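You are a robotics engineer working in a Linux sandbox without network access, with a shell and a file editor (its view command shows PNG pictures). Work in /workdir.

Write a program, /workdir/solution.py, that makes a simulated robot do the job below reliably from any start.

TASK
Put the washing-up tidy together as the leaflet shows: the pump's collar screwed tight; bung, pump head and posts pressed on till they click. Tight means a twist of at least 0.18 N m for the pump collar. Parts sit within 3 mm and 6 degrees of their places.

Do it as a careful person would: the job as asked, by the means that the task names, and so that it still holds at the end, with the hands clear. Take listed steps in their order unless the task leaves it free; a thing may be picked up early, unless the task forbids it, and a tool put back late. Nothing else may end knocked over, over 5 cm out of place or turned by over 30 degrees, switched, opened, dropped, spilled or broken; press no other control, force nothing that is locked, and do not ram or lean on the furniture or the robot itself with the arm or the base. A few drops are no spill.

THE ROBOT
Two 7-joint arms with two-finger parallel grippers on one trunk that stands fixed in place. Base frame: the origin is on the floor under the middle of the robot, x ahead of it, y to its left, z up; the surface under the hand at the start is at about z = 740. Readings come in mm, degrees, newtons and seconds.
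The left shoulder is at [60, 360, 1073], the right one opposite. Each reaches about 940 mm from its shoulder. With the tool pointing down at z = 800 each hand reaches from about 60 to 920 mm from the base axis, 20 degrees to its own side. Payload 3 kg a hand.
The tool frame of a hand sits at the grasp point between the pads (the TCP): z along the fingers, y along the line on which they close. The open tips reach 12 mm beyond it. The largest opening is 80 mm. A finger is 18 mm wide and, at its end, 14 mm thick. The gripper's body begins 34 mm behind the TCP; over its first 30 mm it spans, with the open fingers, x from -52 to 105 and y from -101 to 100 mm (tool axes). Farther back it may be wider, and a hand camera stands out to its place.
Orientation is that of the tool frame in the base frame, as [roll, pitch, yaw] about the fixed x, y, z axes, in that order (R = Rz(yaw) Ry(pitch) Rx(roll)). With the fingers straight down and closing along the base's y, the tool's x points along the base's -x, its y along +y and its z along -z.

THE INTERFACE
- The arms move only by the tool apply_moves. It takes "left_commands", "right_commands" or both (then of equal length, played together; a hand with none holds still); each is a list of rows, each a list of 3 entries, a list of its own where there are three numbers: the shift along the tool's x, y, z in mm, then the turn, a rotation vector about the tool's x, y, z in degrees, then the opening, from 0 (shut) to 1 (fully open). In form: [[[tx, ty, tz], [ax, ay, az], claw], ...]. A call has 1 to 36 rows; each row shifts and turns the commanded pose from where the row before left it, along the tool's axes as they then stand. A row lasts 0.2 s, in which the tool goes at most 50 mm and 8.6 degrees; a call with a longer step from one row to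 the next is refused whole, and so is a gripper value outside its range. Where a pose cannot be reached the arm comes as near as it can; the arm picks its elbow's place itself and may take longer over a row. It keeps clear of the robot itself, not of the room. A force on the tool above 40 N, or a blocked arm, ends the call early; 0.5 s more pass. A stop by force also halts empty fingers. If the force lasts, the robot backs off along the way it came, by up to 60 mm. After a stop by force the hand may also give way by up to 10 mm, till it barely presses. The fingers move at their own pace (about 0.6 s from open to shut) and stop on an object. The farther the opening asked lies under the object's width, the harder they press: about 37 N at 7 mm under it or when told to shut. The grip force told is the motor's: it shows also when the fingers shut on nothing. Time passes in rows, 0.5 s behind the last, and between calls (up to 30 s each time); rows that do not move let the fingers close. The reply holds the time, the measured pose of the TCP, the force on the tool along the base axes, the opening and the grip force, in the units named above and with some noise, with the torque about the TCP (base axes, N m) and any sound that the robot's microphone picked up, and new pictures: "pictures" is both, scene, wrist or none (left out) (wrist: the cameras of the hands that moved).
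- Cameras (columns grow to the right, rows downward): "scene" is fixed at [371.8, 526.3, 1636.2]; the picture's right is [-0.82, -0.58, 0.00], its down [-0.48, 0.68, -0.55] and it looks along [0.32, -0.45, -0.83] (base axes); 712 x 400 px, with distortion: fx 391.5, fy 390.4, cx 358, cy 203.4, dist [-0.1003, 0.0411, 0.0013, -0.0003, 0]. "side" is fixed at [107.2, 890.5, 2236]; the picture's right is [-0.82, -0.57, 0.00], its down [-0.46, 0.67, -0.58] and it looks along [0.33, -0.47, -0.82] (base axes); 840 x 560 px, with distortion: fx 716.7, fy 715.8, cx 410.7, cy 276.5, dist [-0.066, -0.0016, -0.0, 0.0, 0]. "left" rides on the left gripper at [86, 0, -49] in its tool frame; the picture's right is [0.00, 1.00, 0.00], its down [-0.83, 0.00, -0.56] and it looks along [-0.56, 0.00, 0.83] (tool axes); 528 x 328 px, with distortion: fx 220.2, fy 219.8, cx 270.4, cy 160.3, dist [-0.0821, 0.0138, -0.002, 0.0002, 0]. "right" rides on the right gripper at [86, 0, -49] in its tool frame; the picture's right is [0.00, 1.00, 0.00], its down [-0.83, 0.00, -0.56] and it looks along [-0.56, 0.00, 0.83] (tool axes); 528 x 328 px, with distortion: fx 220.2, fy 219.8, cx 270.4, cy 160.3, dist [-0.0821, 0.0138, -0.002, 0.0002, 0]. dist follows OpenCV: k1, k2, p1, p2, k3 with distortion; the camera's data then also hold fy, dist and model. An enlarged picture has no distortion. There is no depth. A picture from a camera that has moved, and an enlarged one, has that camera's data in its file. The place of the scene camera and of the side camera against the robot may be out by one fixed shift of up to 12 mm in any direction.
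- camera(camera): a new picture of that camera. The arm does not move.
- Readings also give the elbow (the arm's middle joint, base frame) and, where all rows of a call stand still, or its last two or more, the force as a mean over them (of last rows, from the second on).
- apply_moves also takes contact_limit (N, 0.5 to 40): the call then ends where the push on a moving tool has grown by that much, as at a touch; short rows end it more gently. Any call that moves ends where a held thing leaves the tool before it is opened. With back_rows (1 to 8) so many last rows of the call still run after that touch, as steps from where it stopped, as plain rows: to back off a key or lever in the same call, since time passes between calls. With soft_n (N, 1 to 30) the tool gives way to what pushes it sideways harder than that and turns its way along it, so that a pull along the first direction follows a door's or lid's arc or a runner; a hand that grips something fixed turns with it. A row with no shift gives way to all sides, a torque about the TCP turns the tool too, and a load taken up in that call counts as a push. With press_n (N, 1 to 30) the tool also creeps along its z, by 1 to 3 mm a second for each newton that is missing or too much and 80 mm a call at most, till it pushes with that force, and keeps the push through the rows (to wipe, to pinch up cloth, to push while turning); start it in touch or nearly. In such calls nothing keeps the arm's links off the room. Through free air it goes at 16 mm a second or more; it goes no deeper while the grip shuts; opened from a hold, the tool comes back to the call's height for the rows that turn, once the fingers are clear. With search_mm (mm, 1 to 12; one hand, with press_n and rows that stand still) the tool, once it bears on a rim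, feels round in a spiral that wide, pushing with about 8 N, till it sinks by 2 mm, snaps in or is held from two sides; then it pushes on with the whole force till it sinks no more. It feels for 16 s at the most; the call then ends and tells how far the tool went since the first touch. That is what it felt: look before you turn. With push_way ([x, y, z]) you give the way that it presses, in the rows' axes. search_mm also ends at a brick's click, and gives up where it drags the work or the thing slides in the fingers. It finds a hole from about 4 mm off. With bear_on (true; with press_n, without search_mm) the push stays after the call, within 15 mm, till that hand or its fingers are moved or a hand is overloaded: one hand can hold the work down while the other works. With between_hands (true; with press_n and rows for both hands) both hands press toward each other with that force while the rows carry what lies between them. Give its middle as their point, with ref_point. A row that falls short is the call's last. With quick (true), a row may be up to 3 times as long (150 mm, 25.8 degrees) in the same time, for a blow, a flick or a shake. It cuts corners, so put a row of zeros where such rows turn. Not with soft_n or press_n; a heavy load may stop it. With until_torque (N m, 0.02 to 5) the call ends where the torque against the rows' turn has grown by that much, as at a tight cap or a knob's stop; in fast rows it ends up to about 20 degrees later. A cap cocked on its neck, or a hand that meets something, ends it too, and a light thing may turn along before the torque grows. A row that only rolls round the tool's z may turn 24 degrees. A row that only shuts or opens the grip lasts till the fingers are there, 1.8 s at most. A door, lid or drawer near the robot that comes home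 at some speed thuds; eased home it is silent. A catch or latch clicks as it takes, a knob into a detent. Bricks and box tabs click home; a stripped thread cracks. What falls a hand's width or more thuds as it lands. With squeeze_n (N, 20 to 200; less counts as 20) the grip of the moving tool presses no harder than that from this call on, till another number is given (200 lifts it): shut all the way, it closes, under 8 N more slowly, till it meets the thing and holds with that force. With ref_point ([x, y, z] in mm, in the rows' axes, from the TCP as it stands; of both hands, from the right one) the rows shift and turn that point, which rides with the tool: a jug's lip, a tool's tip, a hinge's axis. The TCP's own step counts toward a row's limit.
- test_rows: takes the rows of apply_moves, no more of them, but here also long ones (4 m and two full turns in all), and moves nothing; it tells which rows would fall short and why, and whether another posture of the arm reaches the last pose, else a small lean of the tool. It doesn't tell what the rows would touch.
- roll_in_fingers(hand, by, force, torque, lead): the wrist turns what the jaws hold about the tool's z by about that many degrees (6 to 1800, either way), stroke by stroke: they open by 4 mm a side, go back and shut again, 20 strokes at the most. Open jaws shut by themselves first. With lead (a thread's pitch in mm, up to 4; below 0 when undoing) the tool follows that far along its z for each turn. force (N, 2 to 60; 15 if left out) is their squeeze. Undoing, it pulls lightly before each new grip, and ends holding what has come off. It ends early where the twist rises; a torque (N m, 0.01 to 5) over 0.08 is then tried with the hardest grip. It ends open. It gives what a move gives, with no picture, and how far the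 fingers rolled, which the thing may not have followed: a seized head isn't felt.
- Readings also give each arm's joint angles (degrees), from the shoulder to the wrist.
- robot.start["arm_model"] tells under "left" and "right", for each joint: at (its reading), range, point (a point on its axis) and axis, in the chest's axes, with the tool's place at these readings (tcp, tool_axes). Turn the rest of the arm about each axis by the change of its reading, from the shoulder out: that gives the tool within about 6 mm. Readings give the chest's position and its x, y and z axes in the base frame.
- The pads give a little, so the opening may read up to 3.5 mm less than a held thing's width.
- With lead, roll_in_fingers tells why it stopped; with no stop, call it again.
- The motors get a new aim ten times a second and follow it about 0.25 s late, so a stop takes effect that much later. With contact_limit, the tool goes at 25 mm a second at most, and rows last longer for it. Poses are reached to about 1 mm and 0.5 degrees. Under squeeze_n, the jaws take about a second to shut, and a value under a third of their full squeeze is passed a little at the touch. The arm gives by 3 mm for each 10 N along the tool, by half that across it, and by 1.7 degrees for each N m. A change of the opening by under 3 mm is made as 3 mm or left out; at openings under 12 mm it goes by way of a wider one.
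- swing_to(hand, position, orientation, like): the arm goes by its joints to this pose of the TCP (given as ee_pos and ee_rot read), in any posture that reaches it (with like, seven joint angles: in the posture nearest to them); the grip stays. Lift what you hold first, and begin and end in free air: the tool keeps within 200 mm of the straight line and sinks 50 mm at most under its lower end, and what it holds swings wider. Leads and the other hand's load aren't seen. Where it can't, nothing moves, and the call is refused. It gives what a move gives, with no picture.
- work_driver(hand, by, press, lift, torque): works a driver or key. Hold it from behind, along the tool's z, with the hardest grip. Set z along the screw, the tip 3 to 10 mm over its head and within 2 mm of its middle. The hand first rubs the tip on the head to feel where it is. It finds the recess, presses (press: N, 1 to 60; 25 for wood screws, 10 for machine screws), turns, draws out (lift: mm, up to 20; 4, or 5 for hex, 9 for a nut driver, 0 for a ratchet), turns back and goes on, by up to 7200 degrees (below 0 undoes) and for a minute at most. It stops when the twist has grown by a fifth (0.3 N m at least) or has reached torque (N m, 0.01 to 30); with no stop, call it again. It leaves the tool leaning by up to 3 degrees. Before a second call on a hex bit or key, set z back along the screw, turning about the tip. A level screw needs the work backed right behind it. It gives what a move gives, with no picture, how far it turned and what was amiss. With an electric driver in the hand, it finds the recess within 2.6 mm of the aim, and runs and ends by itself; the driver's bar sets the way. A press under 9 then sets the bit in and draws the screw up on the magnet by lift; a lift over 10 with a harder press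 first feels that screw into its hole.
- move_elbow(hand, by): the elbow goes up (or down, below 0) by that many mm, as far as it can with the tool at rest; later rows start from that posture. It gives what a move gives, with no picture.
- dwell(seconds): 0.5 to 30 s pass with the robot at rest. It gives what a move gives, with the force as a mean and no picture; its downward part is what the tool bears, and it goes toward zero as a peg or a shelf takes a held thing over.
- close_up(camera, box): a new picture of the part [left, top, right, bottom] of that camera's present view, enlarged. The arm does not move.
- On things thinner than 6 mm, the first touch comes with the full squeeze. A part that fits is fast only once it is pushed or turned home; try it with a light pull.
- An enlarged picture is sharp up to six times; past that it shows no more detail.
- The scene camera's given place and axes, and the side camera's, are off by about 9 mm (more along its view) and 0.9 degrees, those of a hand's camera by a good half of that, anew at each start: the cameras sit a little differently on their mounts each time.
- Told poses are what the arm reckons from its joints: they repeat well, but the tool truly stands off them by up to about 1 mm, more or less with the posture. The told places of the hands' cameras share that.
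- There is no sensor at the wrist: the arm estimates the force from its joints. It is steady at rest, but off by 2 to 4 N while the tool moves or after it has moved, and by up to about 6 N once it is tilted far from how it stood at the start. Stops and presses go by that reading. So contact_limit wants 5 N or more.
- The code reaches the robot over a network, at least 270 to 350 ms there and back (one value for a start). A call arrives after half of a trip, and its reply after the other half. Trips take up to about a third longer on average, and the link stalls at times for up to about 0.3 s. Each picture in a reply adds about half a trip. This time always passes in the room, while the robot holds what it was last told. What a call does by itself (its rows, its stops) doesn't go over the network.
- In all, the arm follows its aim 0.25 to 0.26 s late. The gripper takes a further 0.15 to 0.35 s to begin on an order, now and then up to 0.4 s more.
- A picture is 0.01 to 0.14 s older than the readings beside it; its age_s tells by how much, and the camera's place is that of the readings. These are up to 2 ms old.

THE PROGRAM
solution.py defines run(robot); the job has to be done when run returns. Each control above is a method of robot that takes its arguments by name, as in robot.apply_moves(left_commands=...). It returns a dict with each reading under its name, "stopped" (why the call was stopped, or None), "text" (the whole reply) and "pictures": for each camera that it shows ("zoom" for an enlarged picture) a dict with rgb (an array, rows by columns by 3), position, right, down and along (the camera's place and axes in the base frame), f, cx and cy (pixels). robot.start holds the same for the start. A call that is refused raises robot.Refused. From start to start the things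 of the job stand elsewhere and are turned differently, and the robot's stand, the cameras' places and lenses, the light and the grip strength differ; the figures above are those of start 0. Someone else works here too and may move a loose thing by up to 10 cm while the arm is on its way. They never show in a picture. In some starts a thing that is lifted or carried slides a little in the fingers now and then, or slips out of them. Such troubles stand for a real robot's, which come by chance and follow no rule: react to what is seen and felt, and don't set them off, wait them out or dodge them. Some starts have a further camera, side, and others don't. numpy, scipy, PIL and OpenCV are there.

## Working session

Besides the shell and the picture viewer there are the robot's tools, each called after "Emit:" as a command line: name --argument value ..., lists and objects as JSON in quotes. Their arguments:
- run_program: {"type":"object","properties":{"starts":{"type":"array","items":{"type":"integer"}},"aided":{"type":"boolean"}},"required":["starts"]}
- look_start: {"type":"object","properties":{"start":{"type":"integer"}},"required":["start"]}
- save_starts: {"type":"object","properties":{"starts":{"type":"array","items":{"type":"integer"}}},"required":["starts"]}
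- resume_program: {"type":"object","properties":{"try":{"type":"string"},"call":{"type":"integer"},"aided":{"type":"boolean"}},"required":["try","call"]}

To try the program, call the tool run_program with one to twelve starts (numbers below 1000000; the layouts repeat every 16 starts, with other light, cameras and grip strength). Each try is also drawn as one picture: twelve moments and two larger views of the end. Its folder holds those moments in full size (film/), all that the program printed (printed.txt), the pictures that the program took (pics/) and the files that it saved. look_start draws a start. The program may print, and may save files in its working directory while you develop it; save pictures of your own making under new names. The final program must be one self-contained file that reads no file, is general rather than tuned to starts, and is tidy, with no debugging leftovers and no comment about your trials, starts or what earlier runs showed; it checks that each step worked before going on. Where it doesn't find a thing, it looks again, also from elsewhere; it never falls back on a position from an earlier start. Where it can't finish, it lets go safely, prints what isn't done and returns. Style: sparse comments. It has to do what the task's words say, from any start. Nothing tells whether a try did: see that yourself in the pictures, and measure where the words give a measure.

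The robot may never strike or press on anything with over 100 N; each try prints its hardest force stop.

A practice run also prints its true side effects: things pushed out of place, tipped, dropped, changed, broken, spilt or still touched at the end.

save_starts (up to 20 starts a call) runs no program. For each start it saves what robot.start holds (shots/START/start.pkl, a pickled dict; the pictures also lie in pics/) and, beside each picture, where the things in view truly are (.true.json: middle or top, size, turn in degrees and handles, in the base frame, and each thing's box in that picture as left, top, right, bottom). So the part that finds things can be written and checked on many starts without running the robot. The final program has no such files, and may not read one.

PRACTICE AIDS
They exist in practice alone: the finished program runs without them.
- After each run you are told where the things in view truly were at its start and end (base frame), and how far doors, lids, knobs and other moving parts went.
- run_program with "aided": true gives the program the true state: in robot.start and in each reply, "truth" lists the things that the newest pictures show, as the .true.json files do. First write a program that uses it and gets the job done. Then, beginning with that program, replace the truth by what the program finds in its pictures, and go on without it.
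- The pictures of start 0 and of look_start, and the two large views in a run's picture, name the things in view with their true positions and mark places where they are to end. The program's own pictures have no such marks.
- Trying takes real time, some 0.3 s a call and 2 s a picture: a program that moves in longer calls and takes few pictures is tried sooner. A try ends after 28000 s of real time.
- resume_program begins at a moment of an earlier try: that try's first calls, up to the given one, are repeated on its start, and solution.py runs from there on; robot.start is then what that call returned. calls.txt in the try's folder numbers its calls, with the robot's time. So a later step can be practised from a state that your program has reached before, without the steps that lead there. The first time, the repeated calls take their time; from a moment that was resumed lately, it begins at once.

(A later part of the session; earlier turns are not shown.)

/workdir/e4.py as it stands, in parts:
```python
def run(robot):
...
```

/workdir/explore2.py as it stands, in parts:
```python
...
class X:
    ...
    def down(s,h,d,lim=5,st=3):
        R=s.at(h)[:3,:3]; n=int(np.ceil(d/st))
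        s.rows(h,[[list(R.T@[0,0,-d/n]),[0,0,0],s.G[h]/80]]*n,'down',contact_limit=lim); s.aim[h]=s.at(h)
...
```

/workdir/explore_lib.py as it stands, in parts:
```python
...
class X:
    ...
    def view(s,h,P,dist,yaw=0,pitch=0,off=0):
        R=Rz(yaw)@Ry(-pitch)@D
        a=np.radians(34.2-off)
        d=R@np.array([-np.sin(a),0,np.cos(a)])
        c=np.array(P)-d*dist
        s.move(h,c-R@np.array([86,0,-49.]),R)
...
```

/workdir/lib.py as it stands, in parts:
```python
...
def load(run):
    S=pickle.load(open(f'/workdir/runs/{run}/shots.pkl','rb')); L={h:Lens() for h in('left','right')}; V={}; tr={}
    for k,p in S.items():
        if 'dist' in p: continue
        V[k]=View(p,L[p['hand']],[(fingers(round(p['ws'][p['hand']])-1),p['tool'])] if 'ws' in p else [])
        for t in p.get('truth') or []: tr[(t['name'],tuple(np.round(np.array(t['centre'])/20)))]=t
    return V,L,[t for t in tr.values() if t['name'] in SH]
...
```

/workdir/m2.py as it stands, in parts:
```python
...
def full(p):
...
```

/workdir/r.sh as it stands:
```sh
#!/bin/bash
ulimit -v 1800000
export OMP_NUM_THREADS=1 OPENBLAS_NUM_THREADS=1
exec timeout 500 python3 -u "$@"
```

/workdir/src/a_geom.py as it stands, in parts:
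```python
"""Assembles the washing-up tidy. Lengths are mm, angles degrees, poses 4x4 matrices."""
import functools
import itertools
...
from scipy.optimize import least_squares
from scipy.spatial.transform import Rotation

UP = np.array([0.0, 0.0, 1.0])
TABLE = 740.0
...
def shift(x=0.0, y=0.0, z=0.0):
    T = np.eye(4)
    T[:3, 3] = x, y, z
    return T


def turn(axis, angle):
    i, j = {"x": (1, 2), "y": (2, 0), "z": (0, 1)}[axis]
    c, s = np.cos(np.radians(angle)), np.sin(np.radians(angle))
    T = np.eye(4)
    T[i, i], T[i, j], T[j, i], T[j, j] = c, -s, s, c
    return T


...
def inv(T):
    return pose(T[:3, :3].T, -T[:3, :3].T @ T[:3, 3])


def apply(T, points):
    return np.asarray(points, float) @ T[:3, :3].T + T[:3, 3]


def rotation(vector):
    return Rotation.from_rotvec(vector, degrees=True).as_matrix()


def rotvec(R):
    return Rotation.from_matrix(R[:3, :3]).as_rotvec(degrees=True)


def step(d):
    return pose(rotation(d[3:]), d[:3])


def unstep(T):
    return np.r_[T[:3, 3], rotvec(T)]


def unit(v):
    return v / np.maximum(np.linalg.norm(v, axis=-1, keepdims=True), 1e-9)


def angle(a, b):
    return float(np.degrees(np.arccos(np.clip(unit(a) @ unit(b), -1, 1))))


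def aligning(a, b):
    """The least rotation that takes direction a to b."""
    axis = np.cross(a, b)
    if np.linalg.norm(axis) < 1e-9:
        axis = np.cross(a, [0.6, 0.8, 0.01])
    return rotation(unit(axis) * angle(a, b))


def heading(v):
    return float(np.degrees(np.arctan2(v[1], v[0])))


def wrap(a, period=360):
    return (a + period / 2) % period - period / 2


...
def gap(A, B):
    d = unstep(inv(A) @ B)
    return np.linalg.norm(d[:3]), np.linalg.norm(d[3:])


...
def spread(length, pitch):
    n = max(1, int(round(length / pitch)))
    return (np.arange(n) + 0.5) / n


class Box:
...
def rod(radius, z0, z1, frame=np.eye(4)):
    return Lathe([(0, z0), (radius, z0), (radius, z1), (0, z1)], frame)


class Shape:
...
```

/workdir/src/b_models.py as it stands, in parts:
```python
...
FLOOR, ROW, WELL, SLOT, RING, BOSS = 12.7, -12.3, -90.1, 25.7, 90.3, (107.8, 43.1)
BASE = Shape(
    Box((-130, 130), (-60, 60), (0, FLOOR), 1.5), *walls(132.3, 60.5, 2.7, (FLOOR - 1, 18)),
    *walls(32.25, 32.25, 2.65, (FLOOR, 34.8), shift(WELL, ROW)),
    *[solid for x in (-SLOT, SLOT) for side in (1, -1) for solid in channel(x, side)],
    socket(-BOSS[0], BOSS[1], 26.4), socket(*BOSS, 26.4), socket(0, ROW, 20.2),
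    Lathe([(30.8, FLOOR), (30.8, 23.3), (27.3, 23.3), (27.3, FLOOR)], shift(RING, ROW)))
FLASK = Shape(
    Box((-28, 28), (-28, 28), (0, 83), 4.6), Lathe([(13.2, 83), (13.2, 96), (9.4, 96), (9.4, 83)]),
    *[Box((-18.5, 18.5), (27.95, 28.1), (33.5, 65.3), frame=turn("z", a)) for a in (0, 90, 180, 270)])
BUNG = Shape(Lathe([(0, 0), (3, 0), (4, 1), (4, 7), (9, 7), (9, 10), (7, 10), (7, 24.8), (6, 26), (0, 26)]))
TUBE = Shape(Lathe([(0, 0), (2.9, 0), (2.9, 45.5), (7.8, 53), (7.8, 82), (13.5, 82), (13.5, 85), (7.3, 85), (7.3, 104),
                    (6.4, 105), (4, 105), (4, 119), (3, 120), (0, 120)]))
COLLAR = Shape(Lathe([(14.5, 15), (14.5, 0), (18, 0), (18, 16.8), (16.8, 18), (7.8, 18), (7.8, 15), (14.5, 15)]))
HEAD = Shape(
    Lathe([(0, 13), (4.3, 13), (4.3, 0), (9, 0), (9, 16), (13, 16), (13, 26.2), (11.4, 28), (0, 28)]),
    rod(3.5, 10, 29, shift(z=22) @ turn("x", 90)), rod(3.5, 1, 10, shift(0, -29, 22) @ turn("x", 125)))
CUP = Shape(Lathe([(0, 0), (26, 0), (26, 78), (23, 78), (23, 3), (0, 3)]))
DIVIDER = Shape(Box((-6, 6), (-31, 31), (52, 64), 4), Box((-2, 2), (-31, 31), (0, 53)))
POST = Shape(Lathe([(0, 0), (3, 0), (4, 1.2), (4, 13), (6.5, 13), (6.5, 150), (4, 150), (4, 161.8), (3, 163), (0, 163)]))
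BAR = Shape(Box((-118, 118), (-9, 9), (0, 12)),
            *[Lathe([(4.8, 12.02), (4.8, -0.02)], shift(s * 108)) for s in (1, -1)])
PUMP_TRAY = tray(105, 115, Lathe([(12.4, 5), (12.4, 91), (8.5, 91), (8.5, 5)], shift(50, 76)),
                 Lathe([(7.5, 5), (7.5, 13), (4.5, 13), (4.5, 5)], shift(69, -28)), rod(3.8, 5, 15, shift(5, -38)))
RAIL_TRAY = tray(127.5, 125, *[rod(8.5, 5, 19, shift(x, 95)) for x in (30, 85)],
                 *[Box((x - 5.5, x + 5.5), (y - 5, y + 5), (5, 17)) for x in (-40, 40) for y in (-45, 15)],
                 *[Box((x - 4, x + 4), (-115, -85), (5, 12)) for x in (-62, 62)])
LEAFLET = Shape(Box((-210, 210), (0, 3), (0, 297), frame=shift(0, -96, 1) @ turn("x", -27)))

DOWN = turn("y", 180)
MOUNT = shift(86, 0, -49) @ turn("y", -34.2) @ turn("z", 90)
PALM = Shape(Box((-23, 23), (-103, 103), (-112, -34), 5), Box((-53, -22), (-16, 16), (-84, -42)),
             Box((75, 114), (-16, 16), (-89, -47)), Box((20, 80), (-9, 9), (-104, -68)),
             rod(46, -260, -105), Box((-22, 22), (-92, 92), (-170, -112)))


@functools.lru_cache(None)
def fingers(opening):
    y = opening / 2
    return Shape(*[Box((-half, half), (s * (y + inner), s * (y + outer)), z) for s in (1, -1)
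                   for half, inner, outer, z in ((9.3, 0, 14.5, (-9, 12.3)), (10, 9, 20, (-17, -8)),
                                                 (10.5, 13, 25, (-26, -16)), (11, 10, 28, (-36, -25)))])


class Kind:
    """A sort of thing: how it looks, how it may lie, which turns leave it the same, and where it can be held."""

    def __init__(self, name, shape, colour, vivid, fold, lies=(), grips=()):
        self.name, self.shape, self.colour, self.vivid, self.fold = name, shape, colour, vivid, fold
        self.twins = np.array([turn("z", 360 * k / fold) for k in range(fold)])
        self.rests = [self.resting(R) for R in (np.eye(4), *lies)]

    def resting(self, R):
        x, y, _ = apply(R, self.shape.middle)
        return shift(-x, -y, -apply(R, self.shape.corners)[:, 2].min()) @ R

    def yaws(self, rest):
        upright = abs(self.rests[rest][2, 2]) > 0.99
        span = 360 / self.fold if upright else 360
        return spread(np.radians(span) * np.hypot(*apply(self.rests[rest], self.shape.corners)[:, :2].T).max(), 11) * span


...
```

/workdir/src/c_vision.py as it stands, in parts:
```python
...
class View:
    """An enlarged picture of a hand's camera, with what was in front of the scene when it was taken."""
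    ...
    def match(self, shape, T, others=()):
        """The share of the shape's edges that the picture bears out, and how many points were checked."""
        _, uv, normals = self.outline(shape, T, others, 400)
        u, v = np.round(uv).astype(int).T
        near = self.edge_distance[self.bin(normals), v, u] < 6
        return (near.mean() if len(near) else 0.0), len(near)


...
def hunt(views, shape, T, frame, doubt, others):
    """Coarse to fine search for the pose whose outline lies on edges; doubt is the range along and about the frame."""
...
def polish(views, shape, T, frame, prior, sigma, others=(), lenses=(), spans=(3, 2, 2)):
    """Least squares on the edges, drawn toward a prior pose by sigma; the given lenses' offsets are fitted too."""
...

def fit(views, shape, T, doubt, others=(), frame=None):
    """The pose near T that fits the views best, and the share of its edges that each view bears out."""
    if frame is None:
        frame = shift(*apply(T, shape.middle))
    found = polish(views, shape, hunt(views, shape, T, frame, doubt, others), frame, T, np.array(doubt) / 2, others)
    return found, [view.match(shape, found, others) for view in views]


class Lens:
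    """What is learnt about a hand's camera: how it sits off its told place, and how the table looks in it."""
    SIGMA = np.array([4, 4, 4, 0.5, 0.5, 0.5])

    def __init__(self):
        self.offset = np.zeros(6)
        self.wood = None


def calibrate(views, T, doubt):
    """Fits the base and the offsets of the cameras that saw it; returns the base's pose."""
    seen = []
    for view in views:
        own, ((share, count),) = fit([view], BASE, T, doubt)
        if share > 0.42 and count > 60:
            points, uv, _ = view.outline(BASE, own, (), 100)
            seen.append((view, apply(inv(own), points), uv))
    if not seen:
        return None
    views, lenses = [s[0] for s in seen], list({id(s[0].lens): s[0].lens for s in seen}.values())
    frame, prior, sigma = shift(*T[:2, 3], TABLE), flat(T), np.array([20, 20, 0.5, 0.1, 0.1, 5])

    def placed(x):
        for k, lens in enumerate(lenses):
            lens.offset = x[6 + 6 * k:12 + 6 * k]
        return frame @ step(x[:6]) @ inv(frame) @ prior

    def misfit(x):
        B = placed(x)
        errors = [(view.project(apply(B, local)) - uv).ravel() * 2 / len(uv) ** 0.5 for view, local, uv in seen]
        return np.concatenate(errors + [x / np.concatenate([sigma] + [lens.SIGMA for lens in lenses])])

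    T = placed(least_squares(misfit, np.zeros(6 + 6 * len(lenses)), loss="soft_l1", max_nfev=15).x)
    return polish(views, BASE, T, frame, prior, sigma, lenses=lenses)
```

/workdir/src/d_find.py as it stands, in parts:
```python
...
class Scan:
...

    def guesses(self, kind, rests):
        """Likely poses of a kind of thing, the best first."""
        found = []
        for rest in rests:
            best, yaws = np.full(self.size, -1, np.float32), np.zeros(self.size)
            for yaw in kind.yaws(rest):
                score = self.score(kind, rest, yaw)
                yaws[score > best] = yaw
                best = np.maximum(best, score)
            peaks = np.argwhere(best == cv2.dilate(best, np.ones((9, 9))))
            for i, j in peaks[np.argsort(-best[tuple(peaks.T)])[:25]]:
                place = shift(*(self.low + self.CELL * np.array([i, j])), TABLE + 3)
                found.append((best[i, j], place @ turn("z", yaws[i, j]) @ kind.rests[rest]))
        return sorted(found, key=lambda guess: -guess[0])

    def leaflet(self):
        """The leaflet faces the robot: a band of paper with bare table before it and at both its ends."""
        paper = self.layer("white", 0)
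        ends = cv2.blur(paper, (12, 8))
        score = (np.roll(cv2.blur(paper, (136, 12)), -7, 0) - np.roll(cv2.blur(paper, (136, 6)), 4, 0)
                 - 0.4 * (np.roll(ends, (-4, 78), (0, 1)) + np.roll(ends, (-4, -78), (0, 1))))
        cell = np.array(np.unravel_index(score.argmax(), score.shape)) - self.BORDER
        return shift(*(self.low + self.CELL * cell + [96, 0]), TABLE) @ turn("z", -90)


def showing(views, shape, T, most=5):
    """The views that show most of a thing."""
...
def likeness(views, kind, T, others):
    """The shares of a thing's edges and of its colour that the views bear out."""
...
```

```bash
cd /workdir && python3 - <<'E'
s=open('src/b_models.py').read()
s=s[:s.index('class Kind:')]
s=s.replace('''LEAFLET = Shape(Box((-210, 210), (0, 3), (0, 297), frame=shift(0, -96, 1) @ turn("x", -27)))
''','''LEAFLET = Shape(Box((-210, 210), (0, 3), (0, 297), frame=shift(0, -96, 1) @ turn("x", -27)))
WALL = Shape(Box((-900, 900), (98, 99), (0, 400)))
''')
s=s.replace('''             rod(46, -260, -105), Box((-22, 22), (-92, 92), (-170, -112)))
''','''             rod(46, -260, -105), Box((-22, 22), (-92, 92), (-170, -112)))
FOREARM = Shape(rod(72, -72, 260))
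''')
s+='''def holds(width, height, pitches, sink=99, at=np.eye(4), cost=0.0):
    """Tool poses that close along y on the z axis at a height, with the fingertips at most sink past that axis."""
    found = []
    for pitch in {sign * p for p in pitches for sign in (1, -1)}:
        past = 12.3 * abs(np.sin(np.radians(pitch))) + 9.3 * abs(np.cos(np.radians(pitch)))
        back = max(0, past - sink) * np.sign(pitch)
        found.append((at @ shift(-back, 0, height) @ turn("y", -pitch) @ DOWN, width, cost))
    return found


class Kind:
    """A sort of thing: how it looks, which turns leave it the same, how it may lie and where it can be held."""

    def __init__(self, name, shape, colour, vivid, fold, lies=(), grips=(), guesses=4):
        self.name, self.shape, self.colour, self.vivid, self.fold = name, shape, colour, vivid, fold
        self.twins = np.array([turn("z", 360 * k / fold) for k in range(fold)])
        self.rests = [self.resting(R) for R in (np.eye(4), *lies)]
        self.grips, self.guesses = grips, guesses

    def resting(self, R):
        x, y, _ = apply(R, self.shape.middle)
        return shift(-x, -y, -apply(R, self.shape.corners)[:, 2].min()) @ R

    def yaws(self, rest):
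        span = 360 / self.fold if abs(self.rests[rest][2, 2]) > 0.99 else 360
        radius = np.hypot(*apply(self.rests[rest], self.shape.corners)[:, :2].T).max()
        return spread(np.radians(span) * max(radius, 22), 11) * span

    def nearest(self, goal, T):
        """The goal, turned about its z as near to T as the symmetry allows."""
        yaw = heading((inv(goal) @ T)[:, 0])
        return goal @ turn("z", yaw if self.fold == ROUND else yaw - wrap(yaw, 360 / self.fold))


ROUND = 24
OVER, ACROSS = turn("x", 180), turn("z", 90)
STEEP, SLANT, SIDE, UNDER = (0, 10, 20, 30), (45,), (60, 75, 90), (120, 135, 160, 180)
KINDS = {kind.name: kind for kind in (
    Kind("base", BASE, "green", 1.0, 1, grips=[
        *[grip for yaw in (0, 180) for x in (-SLOT, SLOT)
          for grip in holds(70, 33, (0,), at=shift(x, ROW) @ turn("z", yaw))
          + holds(70, 35, (15, 30), at=shift(x, ROW) @ turn("z", yaw))],
        *[grip for yaw in (0, 180) for grip in holds(64.5, 33, (0, 15), at=shift(WELL, ROW) @ turn("z", yaw), cost=4)]]),
    Kind("leaflet", LEAFLET, "white", 1.0, 1),
    Kind("pump tray", PUMP_TRAY, "tan", 0.4, 1, guesses=3),
    Kind("rail tray", RAIL_TRAY, "tan", 0.4, 1, guesses=3),
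    Kind("flask", FLASK, "amber", 1.0, 4, [turn("x", 90)],
         holds(56, 68, STEEP) + holds(56, 68, (40, 50), 5) + holds(56, 72, (45, 55), 0, cost=3) + holds(56, 45, (90,))),
    Kind("cup", CUP, "white", 0.6, ROUND, [turn("x", 90), OVER],
         holds(52, 62, STEEP + SLANT) + holds(52, 39, (90,)) + holds(52, 18, UNDER)),
    Kind("divider", DIVIDER, "white", 0.6, 2, [turn("y", 86), turn("x", 90)],
         holds(11.5, 59, STEEP + SLANT, at=ACROSS) + holds(62, 55, STEEP, cost=1)
         + holds(62, 56, (47,), 4.5, cost=3) + holds(62, 45, (86,), 3.5, cost=3)),
    Kind("tube", TUBE, "white", 0.6, ROUND, [turn("x", 83)],
         holds(14.6, 100, (0, 10)) + holds(14.6, 102, (20, 30) + SLANT) + holds(15.6, 68, (83,), 9)),
    Kind("collar", COLLAR, "gold", 1.0, ROUND, [turn("x", 90), OVER],
         holds(36, 18.5, STEEP) + holds(36, 13, SLANT, cost=2) + holds(36, 17.5, SLANT) + holds(36, 9, (90,))
         + holds(36, 1, (135, 180))),
    Kind("head", HEAD, "black", 1.0, 1, [OVER, *[turn("y", s * 80) @ turn("z", s * 20) for s in (1, -1)]],
         [grip for yaw in (-30, -15, 0, 15, 30) for side in (90, 270)
          for grip in holds(26, 23, STEEP + SLANT, at=turn("z", side + yaw), cost=abs(yaw) / 20)
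          + holds(18, 2, (135, 180), at=turn("z", side + yaw))]),
    Kind("bung", BUNG, "red", 1.0, ROUND, [turn("x", 96.5), OVER],
         holds(14, 24, (0, 10)) + holds(14, 26, (20, 30)) + holds(14, 24.5, (48,), 5.5) + holds(14, 20.5, (80, 96.5), 5)
         + holds(18, 5, (135, 180), 7, cost=3)),
    Kind("post", POST, "steel", 0.2, ROUND, [turn("x", 90)],
         holds(13, 139, STEEP) + holds(13, 135, SLANT, 5) + holds(13, 82, (90,), 5), guesses=16),
    Kind("bar", BAR, "bamboo", 0.3, 2, [turn("x", 90)],
         [grip for x in (0, -30, 30) for z in (9, 13.7, 16.5)
          for grip in holds(18, z, STEEP + SLANT, at=shift(x), cost=abs(x) / 15 + z / 8)]
         + [grip for side in (90, -90) for grip in holds(12, 0, (0,), at=shift(z=6) @ turn("x", side) @ shift(z=5))],
         guesses=10))}
'''
open('src/b_models.py','w').write(s)

s=open('src/d_find.py').read()
old=s[s.index('    def guesses('):s.index('    def leaflet(')]
new='''    def guesses(self, kind, rests):
        """Likely poses of a kind of thing, the best first."""
        found, kept = [], []
        for rest in rests:
            for yaw in kind.yaws(rest):
                score = self.score(kind, rest, yaw)
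                peaks = np.argwhere(score == cv2.dilate(score, np.ones((7, 7))))
                found += [(score[i, j], rest, yaw, self.low + self.CELL * np.array([i, j]))
                          for i, j in peaks[np.argsort(-score[tuple(peaks.T)])[:40]]]
        for _, rest, yaw, place in sorted(found, key=lambda guess: -guess[0]):
            if not any(rest == r and abs(wrap(yaw - y)) < 35 and np.linalg.norm(place - p) < 0.25 * kind.shape.reach
                       for r, y, p in kept):
                kept.append((rest, yaw, place))
                yield shift(*place, TABLE + 3) @ turn("z", yaw) @ kind.rests[rest]

'''
s=s.replace(old,new)
s+='''

class Thing:
    """A thing on the table, or one that is fitted and so moves with the base."""

    def __init__(self, kind, T):
        self.kind, self.local, self.base = kind, T, None

    @property
    def pose(self):
        return self.local if self.base is None else self.base.pose @ self.local

    @pose.setter
    def pose(self, T):
        self.local = T if self.base is None else inv(self.base.pose) @ T

    @property
    def middle(self):
        return apply(self.pose, self.kind.shape.middle)


class Bench:
    """What is known to be on the table."""

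    def __init__(self):
        self.things, self.surveyed, self.brink = [], False, np.zeros((0, 2))

    def named(self, name):
        return [thing for thing in self.things if thing.kind.name == name]

    def solids(self, but=None):
        return [(thing.kind.shape, thing.pose) for thing in self.things if thing is not but]

    def cloud(self, but=None):
        points = [apply(T, shape.skin(10 if shape is LEAFLET else 4)) for shape, T in self.solids(but)]
        points += [apply(leaflet.pose, WALL.skin(20)) for leaflet in self.named("leaflet")]
        points = np.vstack(points + [np.zeros((0, 3))])
        return points[points[:, 2] > TABLE + 3]

    def ground(self, points):
        """The height of the table or tray under the points; until the survey, one that is over any part."""
        height = np.full(np.shape(points)[:-1], TABLE if self.surveyed else TABLE + 175)
        for thing in self.named("pump tray") + self.named("rail tray"):
            within = np.abs(apply(inv(thing.pose), points)[..., :2]) < thing.kind.shape.solids[0].half[:2]
            height = np.where(within.all(-1), np.maximum(height, TABLE + 5), height)
        return height

    def taken(self, kind, T, but):
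        """Whether another part already stands there."""
        skin = apply(T, kind.shape.skin(max(4, kind.shape.reach // 8)))
        return "tray" not in kind.name and any(
            (thing.kind.shape.distance(apply(inv(thing.pose), skin)) < 2).mean() > 0.3 for thing in self.things
            if thing is not but and "tray" not in thing.kind.name
            and np.linalg.norm(thing.middle - skin.mean(0)) < thing.kind.shape.reach + kind.shape.reach)

    def refit(self, views, kind, T, reach, but=None, rise=0.6, lean=0.3):
        """Fits a loose thing about a guess; returns the pose and the shares of edges and colour that are borne out."""
        others, upright = self.solids(but), abs(T[2, 2]) > 0.99
        if rise > 1 and (kind.name == "bar" or not upright):
            lean = max(lean, 5)
        yaw = 0.1 if kind.fold == ROUND and upright else min(20, 60 * reach / kind.shape.reach)
        T = fit(views, kind.shape, T, [reach, reach, rise, lean, lean, yaw], others)
        corners = apply(T, kind.shape.corners)
        above = (corners[:, 2] - (self.ground(corners) if corners[:, 2].min() > TABLE + 2.5 else TABLE)).min()
        if rise > 1 and (above < 2.5 or "tray" in kind.name or not self.surveyed):
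            T = shift(z=TABLE - corners[:, 2].min() if not self.surveyed or "tray" in kind.name else -above) @ T
            T = polish(views, kind.shape, T, shift(*apply(T, kind.shape.middle)), T, np.array([2, 2, 0.1, 0.1, 0.1, 2]), others)
        if kind.fold == ROUND and not upright:
            T = T @ turn("z", heading(T[:3, :3].T @ np.cross(UP, T[:3, 2])))
        return T, *likeness(views, kind, T, others)

    def search(self, scan, kind, rests, but=None):
        """The pose of a kind of thing that the scan's views bear out best, or None."""
        free = (T for T in scan.guesses(kind, rests) if not self.taken(kind, T, but))
        found = [self.refit(showing(scan.views, kind.shape, T), kind, T, 10, but, rise=7)
                 for T in itertools.islice(free, kind.guesses * len(rests))]
        found = [(edges + 0.5 * min(colour, 0.6), T) for T, edges, colour in found
                 if edges > (0.3 if "tray" in kind.name else 0.48) and colour > 0.25 and not self.taken(kind, T, but)]
        return max(found, key=lambda one: one[0], default=(0, None))
'''
open('src/d_find.py','w').write(s)

s=open('src/c_vision.py').read()
old=s[s.index('def fit('):s.index('class Lens')]
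new='''def fit(views, shape, T, doubt, others=(), frame=None):
    """The pose within the doubt of T that fits the views best."""
    if frame is None:
        frame = shift(*apply(T, shape.middle))
    return polish(views, shape, hunt(views, shape, T, frame, doubt, others), frame, T, np.array(doubt) / 2, others)


'''
s=s.replace(old,new)
s=s.replace('''        own, ((share, count),) = fit([view], BASE, T, doubt)
''','''        own = fit([view], BASE, T, doubt)
        share, count = view.match(BASE, own)
''')
open('src/c_vision.py','w').write(s)
E
cat > src/e_arm.py <<'E'


# ---------------------------------------------------------------- moving an arm

class Trouble(Exception):
    """A step did not go as planned; the message says how."""


def dot(a, b):
    return (a * b).sum(-1, keepdims=True)


class Arm:
    """Keeps the commanded pose (aim), the measured one (at) and what the hand holds."""

    def __init__(self, robot, name):
        self.robot, self.name, self.side = robot, name, 1 if name == "left" else -1
        self.shoulder = np.add(robot.start["chest position"], robot.start["arm_model"][name]["point"][0])
        self.lens, self.load, self.held, self.heard = Lens(), None, None, ""
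        self.read(robot.start)
        self.aim, self.opening = self.at, min(80, self.width)

    def read(self, reply):
        R = Rotation.from_euler("xyz", reply[f"{self.name}_ee_rot"], degrees=True).as_matrix()
        self.at, self.width = pose(R, reply[f"{self.name}_ee_pos"]), reply[f"{self.name}_grip_width"]
        self.twist, self.stopped = reply[f"{self.name}_wrist_torque"][2], reply.get("stopped") or ""
        self.heard += str(reply.get("heard") or "")

    def posture(self, T):
        """For tool poses, with the elbow up: wrist, elbow, the wrist's bend, its swing aside, and the hand's roll."""
        z, flange = T[..., :3, 2], T[..., :3, 3] - 207 * T[..., :3, 2]
        wrist = flange - 88 * unit((flange - self.shoulder) * [1, 1, 0])
        for _ in range(4):
            stretch = np.linalg.norm(wrist - self.shoulder, axis=-1, keepdims=True)
            along, left = unit(wrist - self.shoulder), unit(np.cross(UP, wrist - self.shoulder))
            cos = np.clip((326.6 ** 2 + stretch ** 2 - 392.8 ** 2) / (2 * 326.6 * stretch), -1, 1)
            elbow = self.shoulder + 326.6 * (cos * along + np.sqrt(1 - cos ** 2) * np.cross(along, left))
            forearm = 0.978 * unit(wrist - elbow) + 0.21 * np.cross(left, unit(wrist - elbow))
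            square = forearm - dot(forearm, z) * z
            sense = np.where(dot(square, np.cross(z, left)) < 0, -1, 1)
            out = unit(square) * sense
            wrist = flange - 88 * out
        bend = sense * np.arccos(np.clip(dot(forearm, z), -1, 1))
        swing = np.arccos(np.clip(dot(np.cross(out, z), left), -1, 1))
        roll = self.side * np.arctan2(dot(np.cross(out, T[..., :3, 0]), z), -dot(out, T[..., :3, 0]))
        bend, swing, roll = np.degrees([bend, swing, roll])[..., 0]
        return wrist, elbow, bend, swing, wrap(roll + 45) - 45

    def strain(self, T):
        """A cost for holding the tool at these poses, infinite out of reach."""
        wrist, _, bend, swing, roll = self.posture(T)
        stretch = np.linalg.norm(wrist - self.shoulder, axis=-1)
        tilt = np.degrees(np.arccos(np.clip(-T[..., 2, 2], -1, 1)))
        excess = [(stretch - 660) / 18, (330 - stretch) / 30, (30 - bend) / 14, (swing - 45) / 18,
                  (abs(roll + 45) - 70) / 35, tilt / 22, (-60 - self.side * T[..., 1, 3]) / 80]
        able = (stretch < 718) & (stretch > 240) & (bend > -20) & (bend < 150) & (abs(roll + 45) < 155) & (tilt < 65)
        return np.where(able, (np.maximum(excess, 0) ** 2).sum(0), np.inf)

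    def bodies(self, T, opening):
        wrist, elbow = self.posture(T)[:2]
        return [(fingers(round(opening)), T), (PALM, T), (FOREARM, pose(aligning(UP, elbow - wrist), wrist))]

    def coordinates(self, T):
        """Place, tilt and a yaw that is unwrapped as the last joint goes."""
        tilt = aligning(-UP, T[:3, 2])
        near = heading(T[:3, 3] - self.shoulder) + self.side * self.posture(T)[4]
        return np.r_[T[:3, 3], rotvec(tilt)[:2], near + wrap(heading(tilt.T @ -T[:3, 0]) - near)]

    @staticmethod
    def placed(c):
        return pose(rotation([c[3], c[4], 0]), c[:3]) @ turn("z", c[5]) @ DOWN

    def leg(self, a, b, pace):
        """Poses, one a row, that ease from coordinates a to b."""
        degrees = np.linalg.norm(b[3:5] - a[3:5]) + abs(b[5] - a[5])
        rows = max(np.linalg.norm(b[:3] - a[:3]) / pace, degrees / 7.5)
        if rows < 0.002:
            return []
        speeds = np.r_[0.3, 0.65, np.ones(int(np.ceil(rows)) - 1), 0.65, 0.3] if rows > 0.3 else np.ones(1)
        return [self.placed(a + (b - a) * f) for f in np.cumsum(speeds) / speeds.sum()]

    def rows(self, poses):
        steps = [unstep(inv(a) @ b).tolist() for a, b in zip([self.aim, *poses], poses)]
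        return {f"{self.name}_commands": [[d[:3], d[3:], self.opening / 80] for d in steps]}

    def play(self, poses, **options):
        """Runs the poses, one a row; returns whether all were run."""
        for first in range(0, len(poses), 36):
            some = poses[first:first + 36]
            self.read(self.robot.apply_moves(**self.rows(some), pictures="none", **options))
            if self.stopped:
                way = unit(some[-1][:3, 3] - self.aim[:3, 3])
                along = shift(*way * (way @ (self.at - self.aim)[:3, 3])) @ self.aim
                self.aim = along if "contact_limit" in options and gap(along, self.at)[0] < 5 else self.at
                if "left the tool" in self.stopped and self.load is not None:
                    self.load.pose = self.at @ self.held
                    name, self.load = self.load.kind.name, None
                    raise Trouble(f"the {name} slipped out of the fingers")
                return False
            self.aim = some[-1]
        return True

    def able(self, route):
        """Whether the robot says that it can follow a route of coordinates."""
        count = max(1, 34 // (len(route) - 1))
        poses = [self.placed(a + (b - a) * (k + 1) / count) for a, b in zip(route, route[1:]) for k in range(count)]
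        return "every row is in reach" in self.robot.test_rows(**self.rows(poses))["text"]

    def follow(self, route, pace=None):
        """Goes through free air along a route of coordinates."""
        pace = pace or (30 if self.load else 45)
        if not self.play([T for a, b in zip(route, route[1:]) for T in self.leg(a, b, pace)]):
            raise Trouble(f"the {self.name} arm was stopped: {self.stopped}")
        error = unstep(inv(self.aim) @ self.at)
        far = np.linalg.norm(error[:3]) > 3 or np.linalg.norm(error[3:]) > 2
        self.aim = self.aim @ step(error * (1 if far else 0.3))
        if far:
            raise Trouble(f"the {self.name} arm fell short of its aim")

    def line(self, T, pace=None):
        a, b = self.coordinates(self.aim), self.coordinates(T)
        b[5] = a[5] + wrap(b[5] - a[5])
        self.follow([a, b], pace)

    def trim(self, T):
        """Takes out what is left of the error between the tool and a pose close by."""
        for _ in range(4):
            distance, degrees = gap(self.at, T)
            if distance < 0.25 and degrees < 0.15:
                break
            self.play([self.aim @ inv(self.at) @ T])

    def feel(self, vector, force, pace=4.0):
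        """Shifts the tool until it meets this force; returns whether it did."""
        count = int(np.ceil(np.linalg.norm(vector) / pace))
        return not self.play([shift(*np.multiply(vector, (k + 1) / count)) @ self.aim for k in range(count)],
                             contact_limit=force)

    def grip(self, opening):
        self.opening = min(80, opening)
        self.play([self.aim] * 2)

    def look(self, points, screens=()):
        """An enlarged picture of the hand's camera that holds the points."""
        q = apply(inv(self.at @ MOUNT @ step(self.lens.offset)), points)
        xy = np.clip(q[:, :2] / np.maximum(q[:, 2:], 1), -1.5, 1.5)
        r2 = dot(xy, xy)
        size = np.array([528, 328])
        uv = np.clip(size / 2 + 220 * xy * (1 - 0.08 * r2 + 0.014 * r2 * r2), 0, size)
        half = size / 2 * np.clip(((uv.max(0) - uv.min(0) + 20) / size).max(), 1 / 6, 1)
        middle = np.clip((uv.max(0) + uv.min(0)) / 2, half, size - half)
        return self.close_up([*middle - half, *middle + half], screens)

    def close_up(self, box, screens=()):
        picture = self.robot.close_up(camera=self.name, box=[float(v) for v in box])["pictures"]["zoom"]
        return View(picture, self.lens, [(fingers(round(self.width)), self.at), *screens])
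E
cat > src/f_plan.py <<'E'


# ---------------------------------------------------------------- planning

STANDOFF = 70
Move = collections.namedtuple("Move", "cost arm width take put")


def clearance(shape, T, cloud, far=30.0):
    near = cloud[((cloud - apply(T, shape.middle)) ** 2).sum(1) < (shape.reach + far) ** 2]
    near = apply(inv(T), near)
    near = near[((near > shape.corners.min(0) - far) & (near < shape.corners.max(0) + far)).all(1)]
    return min(far, shape.distance(near).min()) if len(near) else far


def lowest(shape, T):
    return (T[..., 2, :3] @ shape.corners.T).min(-1) + T[..., 2, 3]


def opening_for(width):
    return min(80, round(width + 14))


class Planner:
    def __init__(self, bench, arms):
        self.bench, self.arms, self.banned = bench, arms, []

    def route(self, arm, goal):
        """Coordinates that lead up, over and down, no higher than need be."""
        a, b = arm.coordinates(arm.aim), arm.coordinates(goal)
        cloud = self.bench.cloud(arm.load)
        shares = np.linspace(0, 1, 2 + int(np.linalg.norm((b - a) * [1, 1, 0, 3, 3, 2]) / 22))

        def clear(c):
            T = arm.placed(c)
            bodies = arm.bodies(T, max(arm.opening, arm.width))
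            bodies += [(arm.load.kind.shape, T @ arm.held)] if arm.load else []
            return all(lowest(*body) > self.bench.ground(c[:3]) + 15 and clearance(*body, cloud) > 17 for body in bodies)

        for height in np.arange(max(a[2], b[2]), 1300, 20):
            over = [np.r_[c[:2], height, c[3:]] for c in (a, b)]
            if all(clear(over[0] + (over[1] - over[0]) * share) for share in shares):
                return [a, *over, b]
        raise Trouble("there is no clear way for the hand")

    def crowding(self, arm, T, opening, cloud):
        """A cost for how near the hand comes to things at a grip and on its ways in and out."""
        ways = [T @ shift(z=-d) for d in (0, 10, 25, 45, STANDOFF)]
        ways += [shift(z=d) @ P for P, rises in ((T, (15, 45, 90)), (ways[-1], (40, 100))) for d in rises]
        least = np.full(3, 30.0)
        for P in ways:
            least = np.minimum(least, [clearance(*body, cloud) for body in arm.bodies(P, opening)])
            if (least < [0.8, 3.5, 8]).any():
                return np.inf
        return (np.maximum(([5, 18, 28] - least) / [2.5, 6, 8], 0) ** 2).sum()

    def strains(self, arm, tools, opening):
        ground = self.bench.ground(tools[..., :3, 3])
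        above = ((lowest(fingers(opening), tools) > ground + 0.9) & (lowest(PALM, tools) > ground + 3.5)
                 & (arm.posture(tools)[0][..., 2] > ground + 95))
        strains = np.where(above, arm.strain(tools), np.inf)
        for banned, T in self.banned:
            if banned is arm:
                strains[np.abs(tools - T)[..., :3, :].max(-2) @ [1, 1, 1, 0.004] < 0.15] = np.inf
        return strains

    def best(self, arm, tools, opening, cloud, limit=np.inf):
        """The cheapest of some tool poses and its cost, if that is under the limit."""
        strains, found = self.strains(arm, tools, opening), None
        for k in np.argsort(strains):
            if strains[k] >= limit:
                break
            cost = strains[k] + self.crowding(arm, tools[k], opening, cloud)
            if cost < limit:
                limit, found = cost, tools[k]
        return (limit, found) if found is not None else (np.inf, None)

    def move(self, thing, start, goals, limit=np.inf):
        """The cheapest way to take a thing at the start pose and put it at one of the goals, or None."""
        kind, options, found = thing.kind, [], None
        rest = self.bench.cloud(thing)
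        cloud = np.vstack([rest, apply(start, kind.shape.skin(4))])
        for arm, (grip, width, cost) in itertools.product(self.arms, kind.grips):
            takes, opening = start @ kind.twins @ grip, opening_for(width)
            first = cost + self.strains(arm, takes, opening).min()
            if first < limit:
                puts = (np.array(goals)[:, None] @ kind.twins @ grip).reshape(-1, 4, 4)
                options.append((first, self.strains(arm, puts, opening).min(), cost, arm, width, takes, puts))
        for first, second, cost, arm, width, takes, puts in sorted(options, key=lambda option: option[0] + option[1]):
            if first + second >= limit:
                break
            more, take = self.best(arm, takes, opening_for(width), cloud, limit - second - cost)
            if take is not None:
                most, put = self.best(arm, puts, opening_for(width), rest, limit - more - cost)
                if put is not None:
                    limit = cost + more + most
                    found = Move(limit, arm, width, take, put @ inv(take) @ start)
        return found

    def room(self, but, above=0):
        """A function for the distance from table points to the nearest thing that stands higher than above."""
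        cloud = self.bench.cloud(but)
        points = np.vstack([cloud[cloud[:, 2] > TABLE + above, :2], self.bench.brink[:0 if above else None], [[0, 0]]])
        tree = cKDTree(np.unique(np.round(points / 5), axis=0) * 5)
        return lambda places: tree.query(places[..., :2], distance_upper_bound=200)[0].clip(0, 200)

    def spots(self, thing, count=4):
        """Free places on the table, well apart, the roomiest first."""
        grid = np.mgrid[450:780:15, -330:400:15].reshape(2, -1).T.astype(float)
        room, tall = self.room(thing)(grid), self.room(thing, 40)(grid)
        cost = (np.maximum([(thing.kind.shape.reach + 80 - room) / 20, (170 - tall) / 40], 0) ** 2).sum(0)
        cost += (((grid - [560, 0]) / [120, 300]) ** 2).sum(1) + 100 * (room < thing.kind.shape.reach + 10)
        found = []
        for place in grid[np.argsort(cost)[:np.count_nonzero(cost < 100)]]:
            if len(found) < count and all(np.linalg.norm(place - other) > 130 for other in found):
                found.append(place)
        return found

    def laid(self, thing, rests):
        """Poses in which a thing could be set down on the table."""
        kind = thing.kind
        return [shift(*spot, TABLE) @ turn("z", yaw) @ kind.rests[rest] for spot in self.spots(thing) for rest in rests
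                for yaw in range(0, 360 if rest else max(30, 360 // kind.fold), 30)]

    def promise(self, thing, poses, goal):
        """For each pose, a bound on the cost of taking the thing from there to its goal."""
        kind, bounds = thing.kind, np.full(len(poses), np.inf)
        for arm, (grip, width, cost) in itertools.product(self.arms, kind.grips):
            cost += self.strains(arm, goal @ kind.twins @ grip, opening_for(width)).min()
            if cost < np.inf:
                takes = np.array(poses)[:, None] @ kind.twins @ grip
                bounds = np.minimum(bounds, cost + self.strains(arm, takes, opening_for(width)).min(1))
        return bounds

    def fitting(self, thing, goal):
        """The next move toward a goal, and whether it ends there; otherwise it sets the thing down to be taken anew."""
        direct, rests = self.move(thing, thing.pose, [goal]), range(len(thing.kind.rests))
        if direct and direct.cost < 16:
            return direct, True
        limit, found = direct.cost - 4 if direct else np.inf, None
        poses = self.laid(thing, [rest for rest in rests if thing.kind.name not in UNSTEADY or rest == 1])
        bounds = self.promise(thing, poses, goal)
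        for k in np.argsort(bounds)[:40]:
            if bounds[k] >= limit:
                break
            first = self.move(thing, thing.pose, [poses[k]], 2 * (limit - bounds[k]))
            second = first and self.move(thing, poses[k], [goal], limit - first.cost / 2)
            if second:
                limit, found = first.cost / 2 + second.cost, first
        if not (found or direct):
            better = [T for T in poses if T[2, 2] > thing.pose[2, 2] + 0.5]
            found = self.move(thing, thing.pose, better or [T for T in poses if T[2, 2] > thing.pose[2, 2] - 0.3] or poses)
        if not (found or direct):
            raise Trouble(f"the {thing.kind.name} lies where neither hand can take it")
        return (found, False) if found else (direct, True)

    def base_places(self, base):
        """Poses of the base from which both hands can work at ease, the best first, with their costs."""
        poses = np.array([base.pose] + [shift(x, y, TABLE) @ turn("z", yaw) for x in range(490, 680, 20)
                                        for y in range(-120, 170, 20) for yaw in range(0, 360, 15)])

        def spots(*points):
            return (poses[:, None] @ np.array([[*p, 0, 1] for p in points])[..., None])[..., :3, 0]

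        outline = spots(*itertools.product(np.linspace(-132, 132, 9), (-60, 0, 60)))
        room = self.room(base)(outline).min(1)
        tall = self.room(base, 45)(spots((WELL, ROW), (0, ROW), (RING, ROW))).min(1)
        excess = [(75 - room) / 22, (190 - tall) / 35, (430 - outline[..., 0].min(1)) / 25]
        for arm, points in zip(self.arms, ([(WELL, ROW), (0, ROW)], [BOSS, (-BOSS[0], BOSS[1]), (RING, ROW)])):
            excess += list((np.linalg.norm((spots(*points) - arm.shoulder)[..., :2], axis=-1).T - 620) / 55)
        costs = (np.maximum(excess, 0) ** 2).sum(0) + 1000 * (room < 14)
        costs[0] -= 1.5
        return [(costs[k], poses[k], k == 0) for k in np.argsort(costs)]

    def viewpoints(self, arm, target, distance, slant, yaws=range(0, 360, 20)):
        """Tool poses from which the camera looks at a target, at a slant from straight down."""
        return np.array([shift(*target) @ turn("z", yaw) @ turn("y", -slant) @ DOWN @ shift(z=-distance) @ ACROSS
                         @ inv(MOUNT) for yaw in yaws])
E
sed -i 's/^import functools/import collections\nimport functools/; s/^from scipy.spatial.transform import Rotation/from scipy.spatial import cKDTree\nfrom scipy.spatial.transform import Rotation/' src/a_geom.py
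echo 'UNSTEADY = ("tube", "post", "bung", "divider")' >> src/b_models.py
cat > t6.py <<'E'
from lib import *
class R: start=pickle.load(open('shots/0/start.pkl','rb'))
A=[Arm(R,h) for h in('left','right')]
for s in range(0,16,3):
    st=pickle.load(open(f'shots/{s}/start.pkl','rb'))
    for a in A:
        a.read(st); w,e,b,sw,r=a.posture(a.at); print(np.round([b,sw,r]),np.round(e),st[a.name+'_joint angles'],st[a.name+'_elbow'],a.strain(a.at).round(1),a.coordinates(a.at),gap(a.placed(a.coordinates(a.at)),a.at))
for k in KINDS.values():
    bad=[]
    for G,w,c in k.grips:
        d=fingers(round(w+.6)).distance(apply(inv(G),k.shape.skin(1.5))).min(); p=PALM.distance(apply(inv(G),k.shape.skin(2))).min()
        if d<-.6 or p<4: bad.append((round(angle(G[:3,2],-UP)),round(w),round(G[2,3]),round(float(d),1),round(float(p),1)))
    print(k.name,len(k.grips),sorted(set(bad)))
E
./r.sh t6.py
```

```text
[60.  0. 11.] [  -2.  373. 1393.] [4.9, -26.0, 6.1, 145.4, 3.1, 60.6, 8.9] [-5.0, 357.0, 1392.9] 0.0 [ 451.4  281.3 1069.     0.     0.     0. ] (np.float64(0.0), np.float64(1.325844752851528e-14))
[54.  0.  9.] [ 167. -343. 1381.] [5.4, 4.8, 3.5, 121.0, -0.4, 54.2, 9.1] [168.1, -345.0, 1381.1] 0.0 [ 609.7 -274.6 1016.5    0.     0.     0. ] (np.float64(0.0), np.float64(1.2153297007003384e-14))
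[56.  0. 22.] [ 226.  294. 1347.] [17.5, 18.6, 4.6, 105.3, -1.8, 56.1, 23.0] [228.0, 300.2, 1346.1] 0.0 [647.  126.2 994.6   0.   -0.1   0.1] (np.float64(0.0), np.float64(2.0672508581546242e-13))
[49.  0.  2.] [ 135. -357. 1391.] [2.7, -1.3, -0.6, 132.7, 0.0, 48.7, 2.1] [135.0, -357.0, 1391.2] 0.0 [ 565.6 -341.6  992.    -0.     0.1   -0. ] (np.float64(0.0), np.float64(1.9259480640627982e-13))
[60.  0.  8.] [ -42.  375. 1383.] [6.2, -33.2, 1.9, 152.8, 1.2, 60.2, 7.1] [-43.0, 369.1, 1383.1] 0.0 [ 415.8  308.8 1057.5   -0.    -0.1   -0.1] (np.float64(0.0), np.float64(2.0699286408655818e-13))
[55.  0. 24.] [  92. -346. 1398.] [18.4, -8.5, 5.5, 133.1, 1.0, 55.3, 23.3] [90.1, -342.1, 1398.0] 0.0 [ 504.3 -162.  1040.3    0.     0.     0. ] (np.float64(0.0), np.float64(1.0570167636411162e-14))
[48.  0.  5.] [ 116.  355. 1395.] [2.2, -4.8, 2.5, 136.9, 0.3, 48.0, 4.5] [115.1, 353.9, 1394.8] 0.0 [542.2 320.7 991.6  -0.    0.1   0.1] (np.float64(0.0), np.float64(1.9291362445240306e-13))
[58.  0. 24.] [ 114. -336. 1394.] [18.7, -4.3, 4.9, 126.3, 0.4, 58.0, 23.3] [113.1, -335.0, 1393.9] 0.0 [ 532.8 -152.7 1054.     0.     0.     0.1] (np.float64(0.0), np.float64(1.257722182982264e-14))
[53.  0. 13.] [  62.  359. 1400.] [6.6, -14.3, 6.3, 140.6, 2.0, 53.6, 11.5] [59.9, 350.8, 1399.0] 0.0 [ 497.3  259.2 1031.3   -0.    -0.1    0. ] (np.float64(0.0), np.float64(2.0695400611167758e-13))
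[53.  0. 22.] [ 163. -319. 1380.] [16.9, 5.1, 4.7, 121.9, -0.5, 52.9, 21.9] [163.1, -321.0, 1380.1] 0.0 [ 575.8 -156.2 1007.7    0.     0.    -0. ] (np.float64(0.0), np.float64(1.051036081273286e-14))
[57.  0.  9.] [  48.  362. 1399.] [3.4, -16.8, 5.5, 139.2, 1.9, 57.5, 7.7] [47.0, 352.9, 1399.1] 0.0 [ 498.5  289.5 1055.4    0.     0.     0. ] (np.float64(0.0), np.float64(1.0065611924427608e-14))
[59.  0. 22.] [ 158. -321. 1382.] [16.9, 4.2, 5.0, 116.7, -0.4, 59.2, 22.1] [158.9, -321.8, 1381.9] 0.0 [ 584.6 -149.4 1048.8    0.     0.     0.1] (np.float64(0.0), np.float64(1.2577221829822639e-14))
base 26 [(30, 70, 35, 0.2, -1.2)]
leaflet 0 []
pump tray 0 []
rail tray 0 []
flask 17 [(20, 56, 68, 0.6, 3.2), (30, 56, 68, 0.6, 3.2)]
cup 19 [(120, 52, 18, 0.5, 2.5), (135, 52, 18, 0.5, 2.9)]
divider 20 []
tube 11 []
collar 17 []
head 130 [(135, 18, 2, -0.9, 22.0), (135, 18, 2, -0.9, 23.0), (135, 18, 2, -0.9, 26.2), (135, 18, 2, -0.8, 21.8), (135, 18, 2, -0.8, 22.1), (135, 18, 2, -0.8, 26.2), (135, 18, 2, -0.8, 26.3), (135, 18, 2, -0.7, 23.0), (135, 18, 2, -0.7, 26.2)]
bung 17 []
post 11 []
bar 83 [(20, 18, 9, 0.5, 2.4), (20, 18, 9, 0.5, 3.8), (30, 18, 9, 0.5, -13.7), (30, 18, 9, 0.5, -13.6), (30, 18, 9, 0.5, 0.5), (30, 18, 14, 0.5, -10.7), (30, 18, 14, 0.5, -10.5), (30, 18, 16, 0.5, -8.2), (30, 18, 16, 0.5, -8.1), (45, 18, 9, 0.5, -13.3), (45, 18, 9, 0.5, -13.1), (45, 18, 9, 0.5, -7.3), (45, 18, 9, 0.5, -7.1), (45, 18, 9, 0.5, -6.9), (45, 18, 9, 0.5, 3.7), (45, 18, 14, 0.5, -16.0), (45, 18, 14, 0.5, -4.0), (45, 18, 14, 0.5, -3.8), (45, 18, 14, 0.5, -3.6), (45, 18, 14, 0.5, 3.1), (45, 18, 16, 0.5, -16.0), (45, 18, 16, 0.5, -2.0), (45, 18, 16, 0.5, -1.8), (45, 18, 16, 0.5, -1.6), (45, 18, 16, 0.5, 1.1)]
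```

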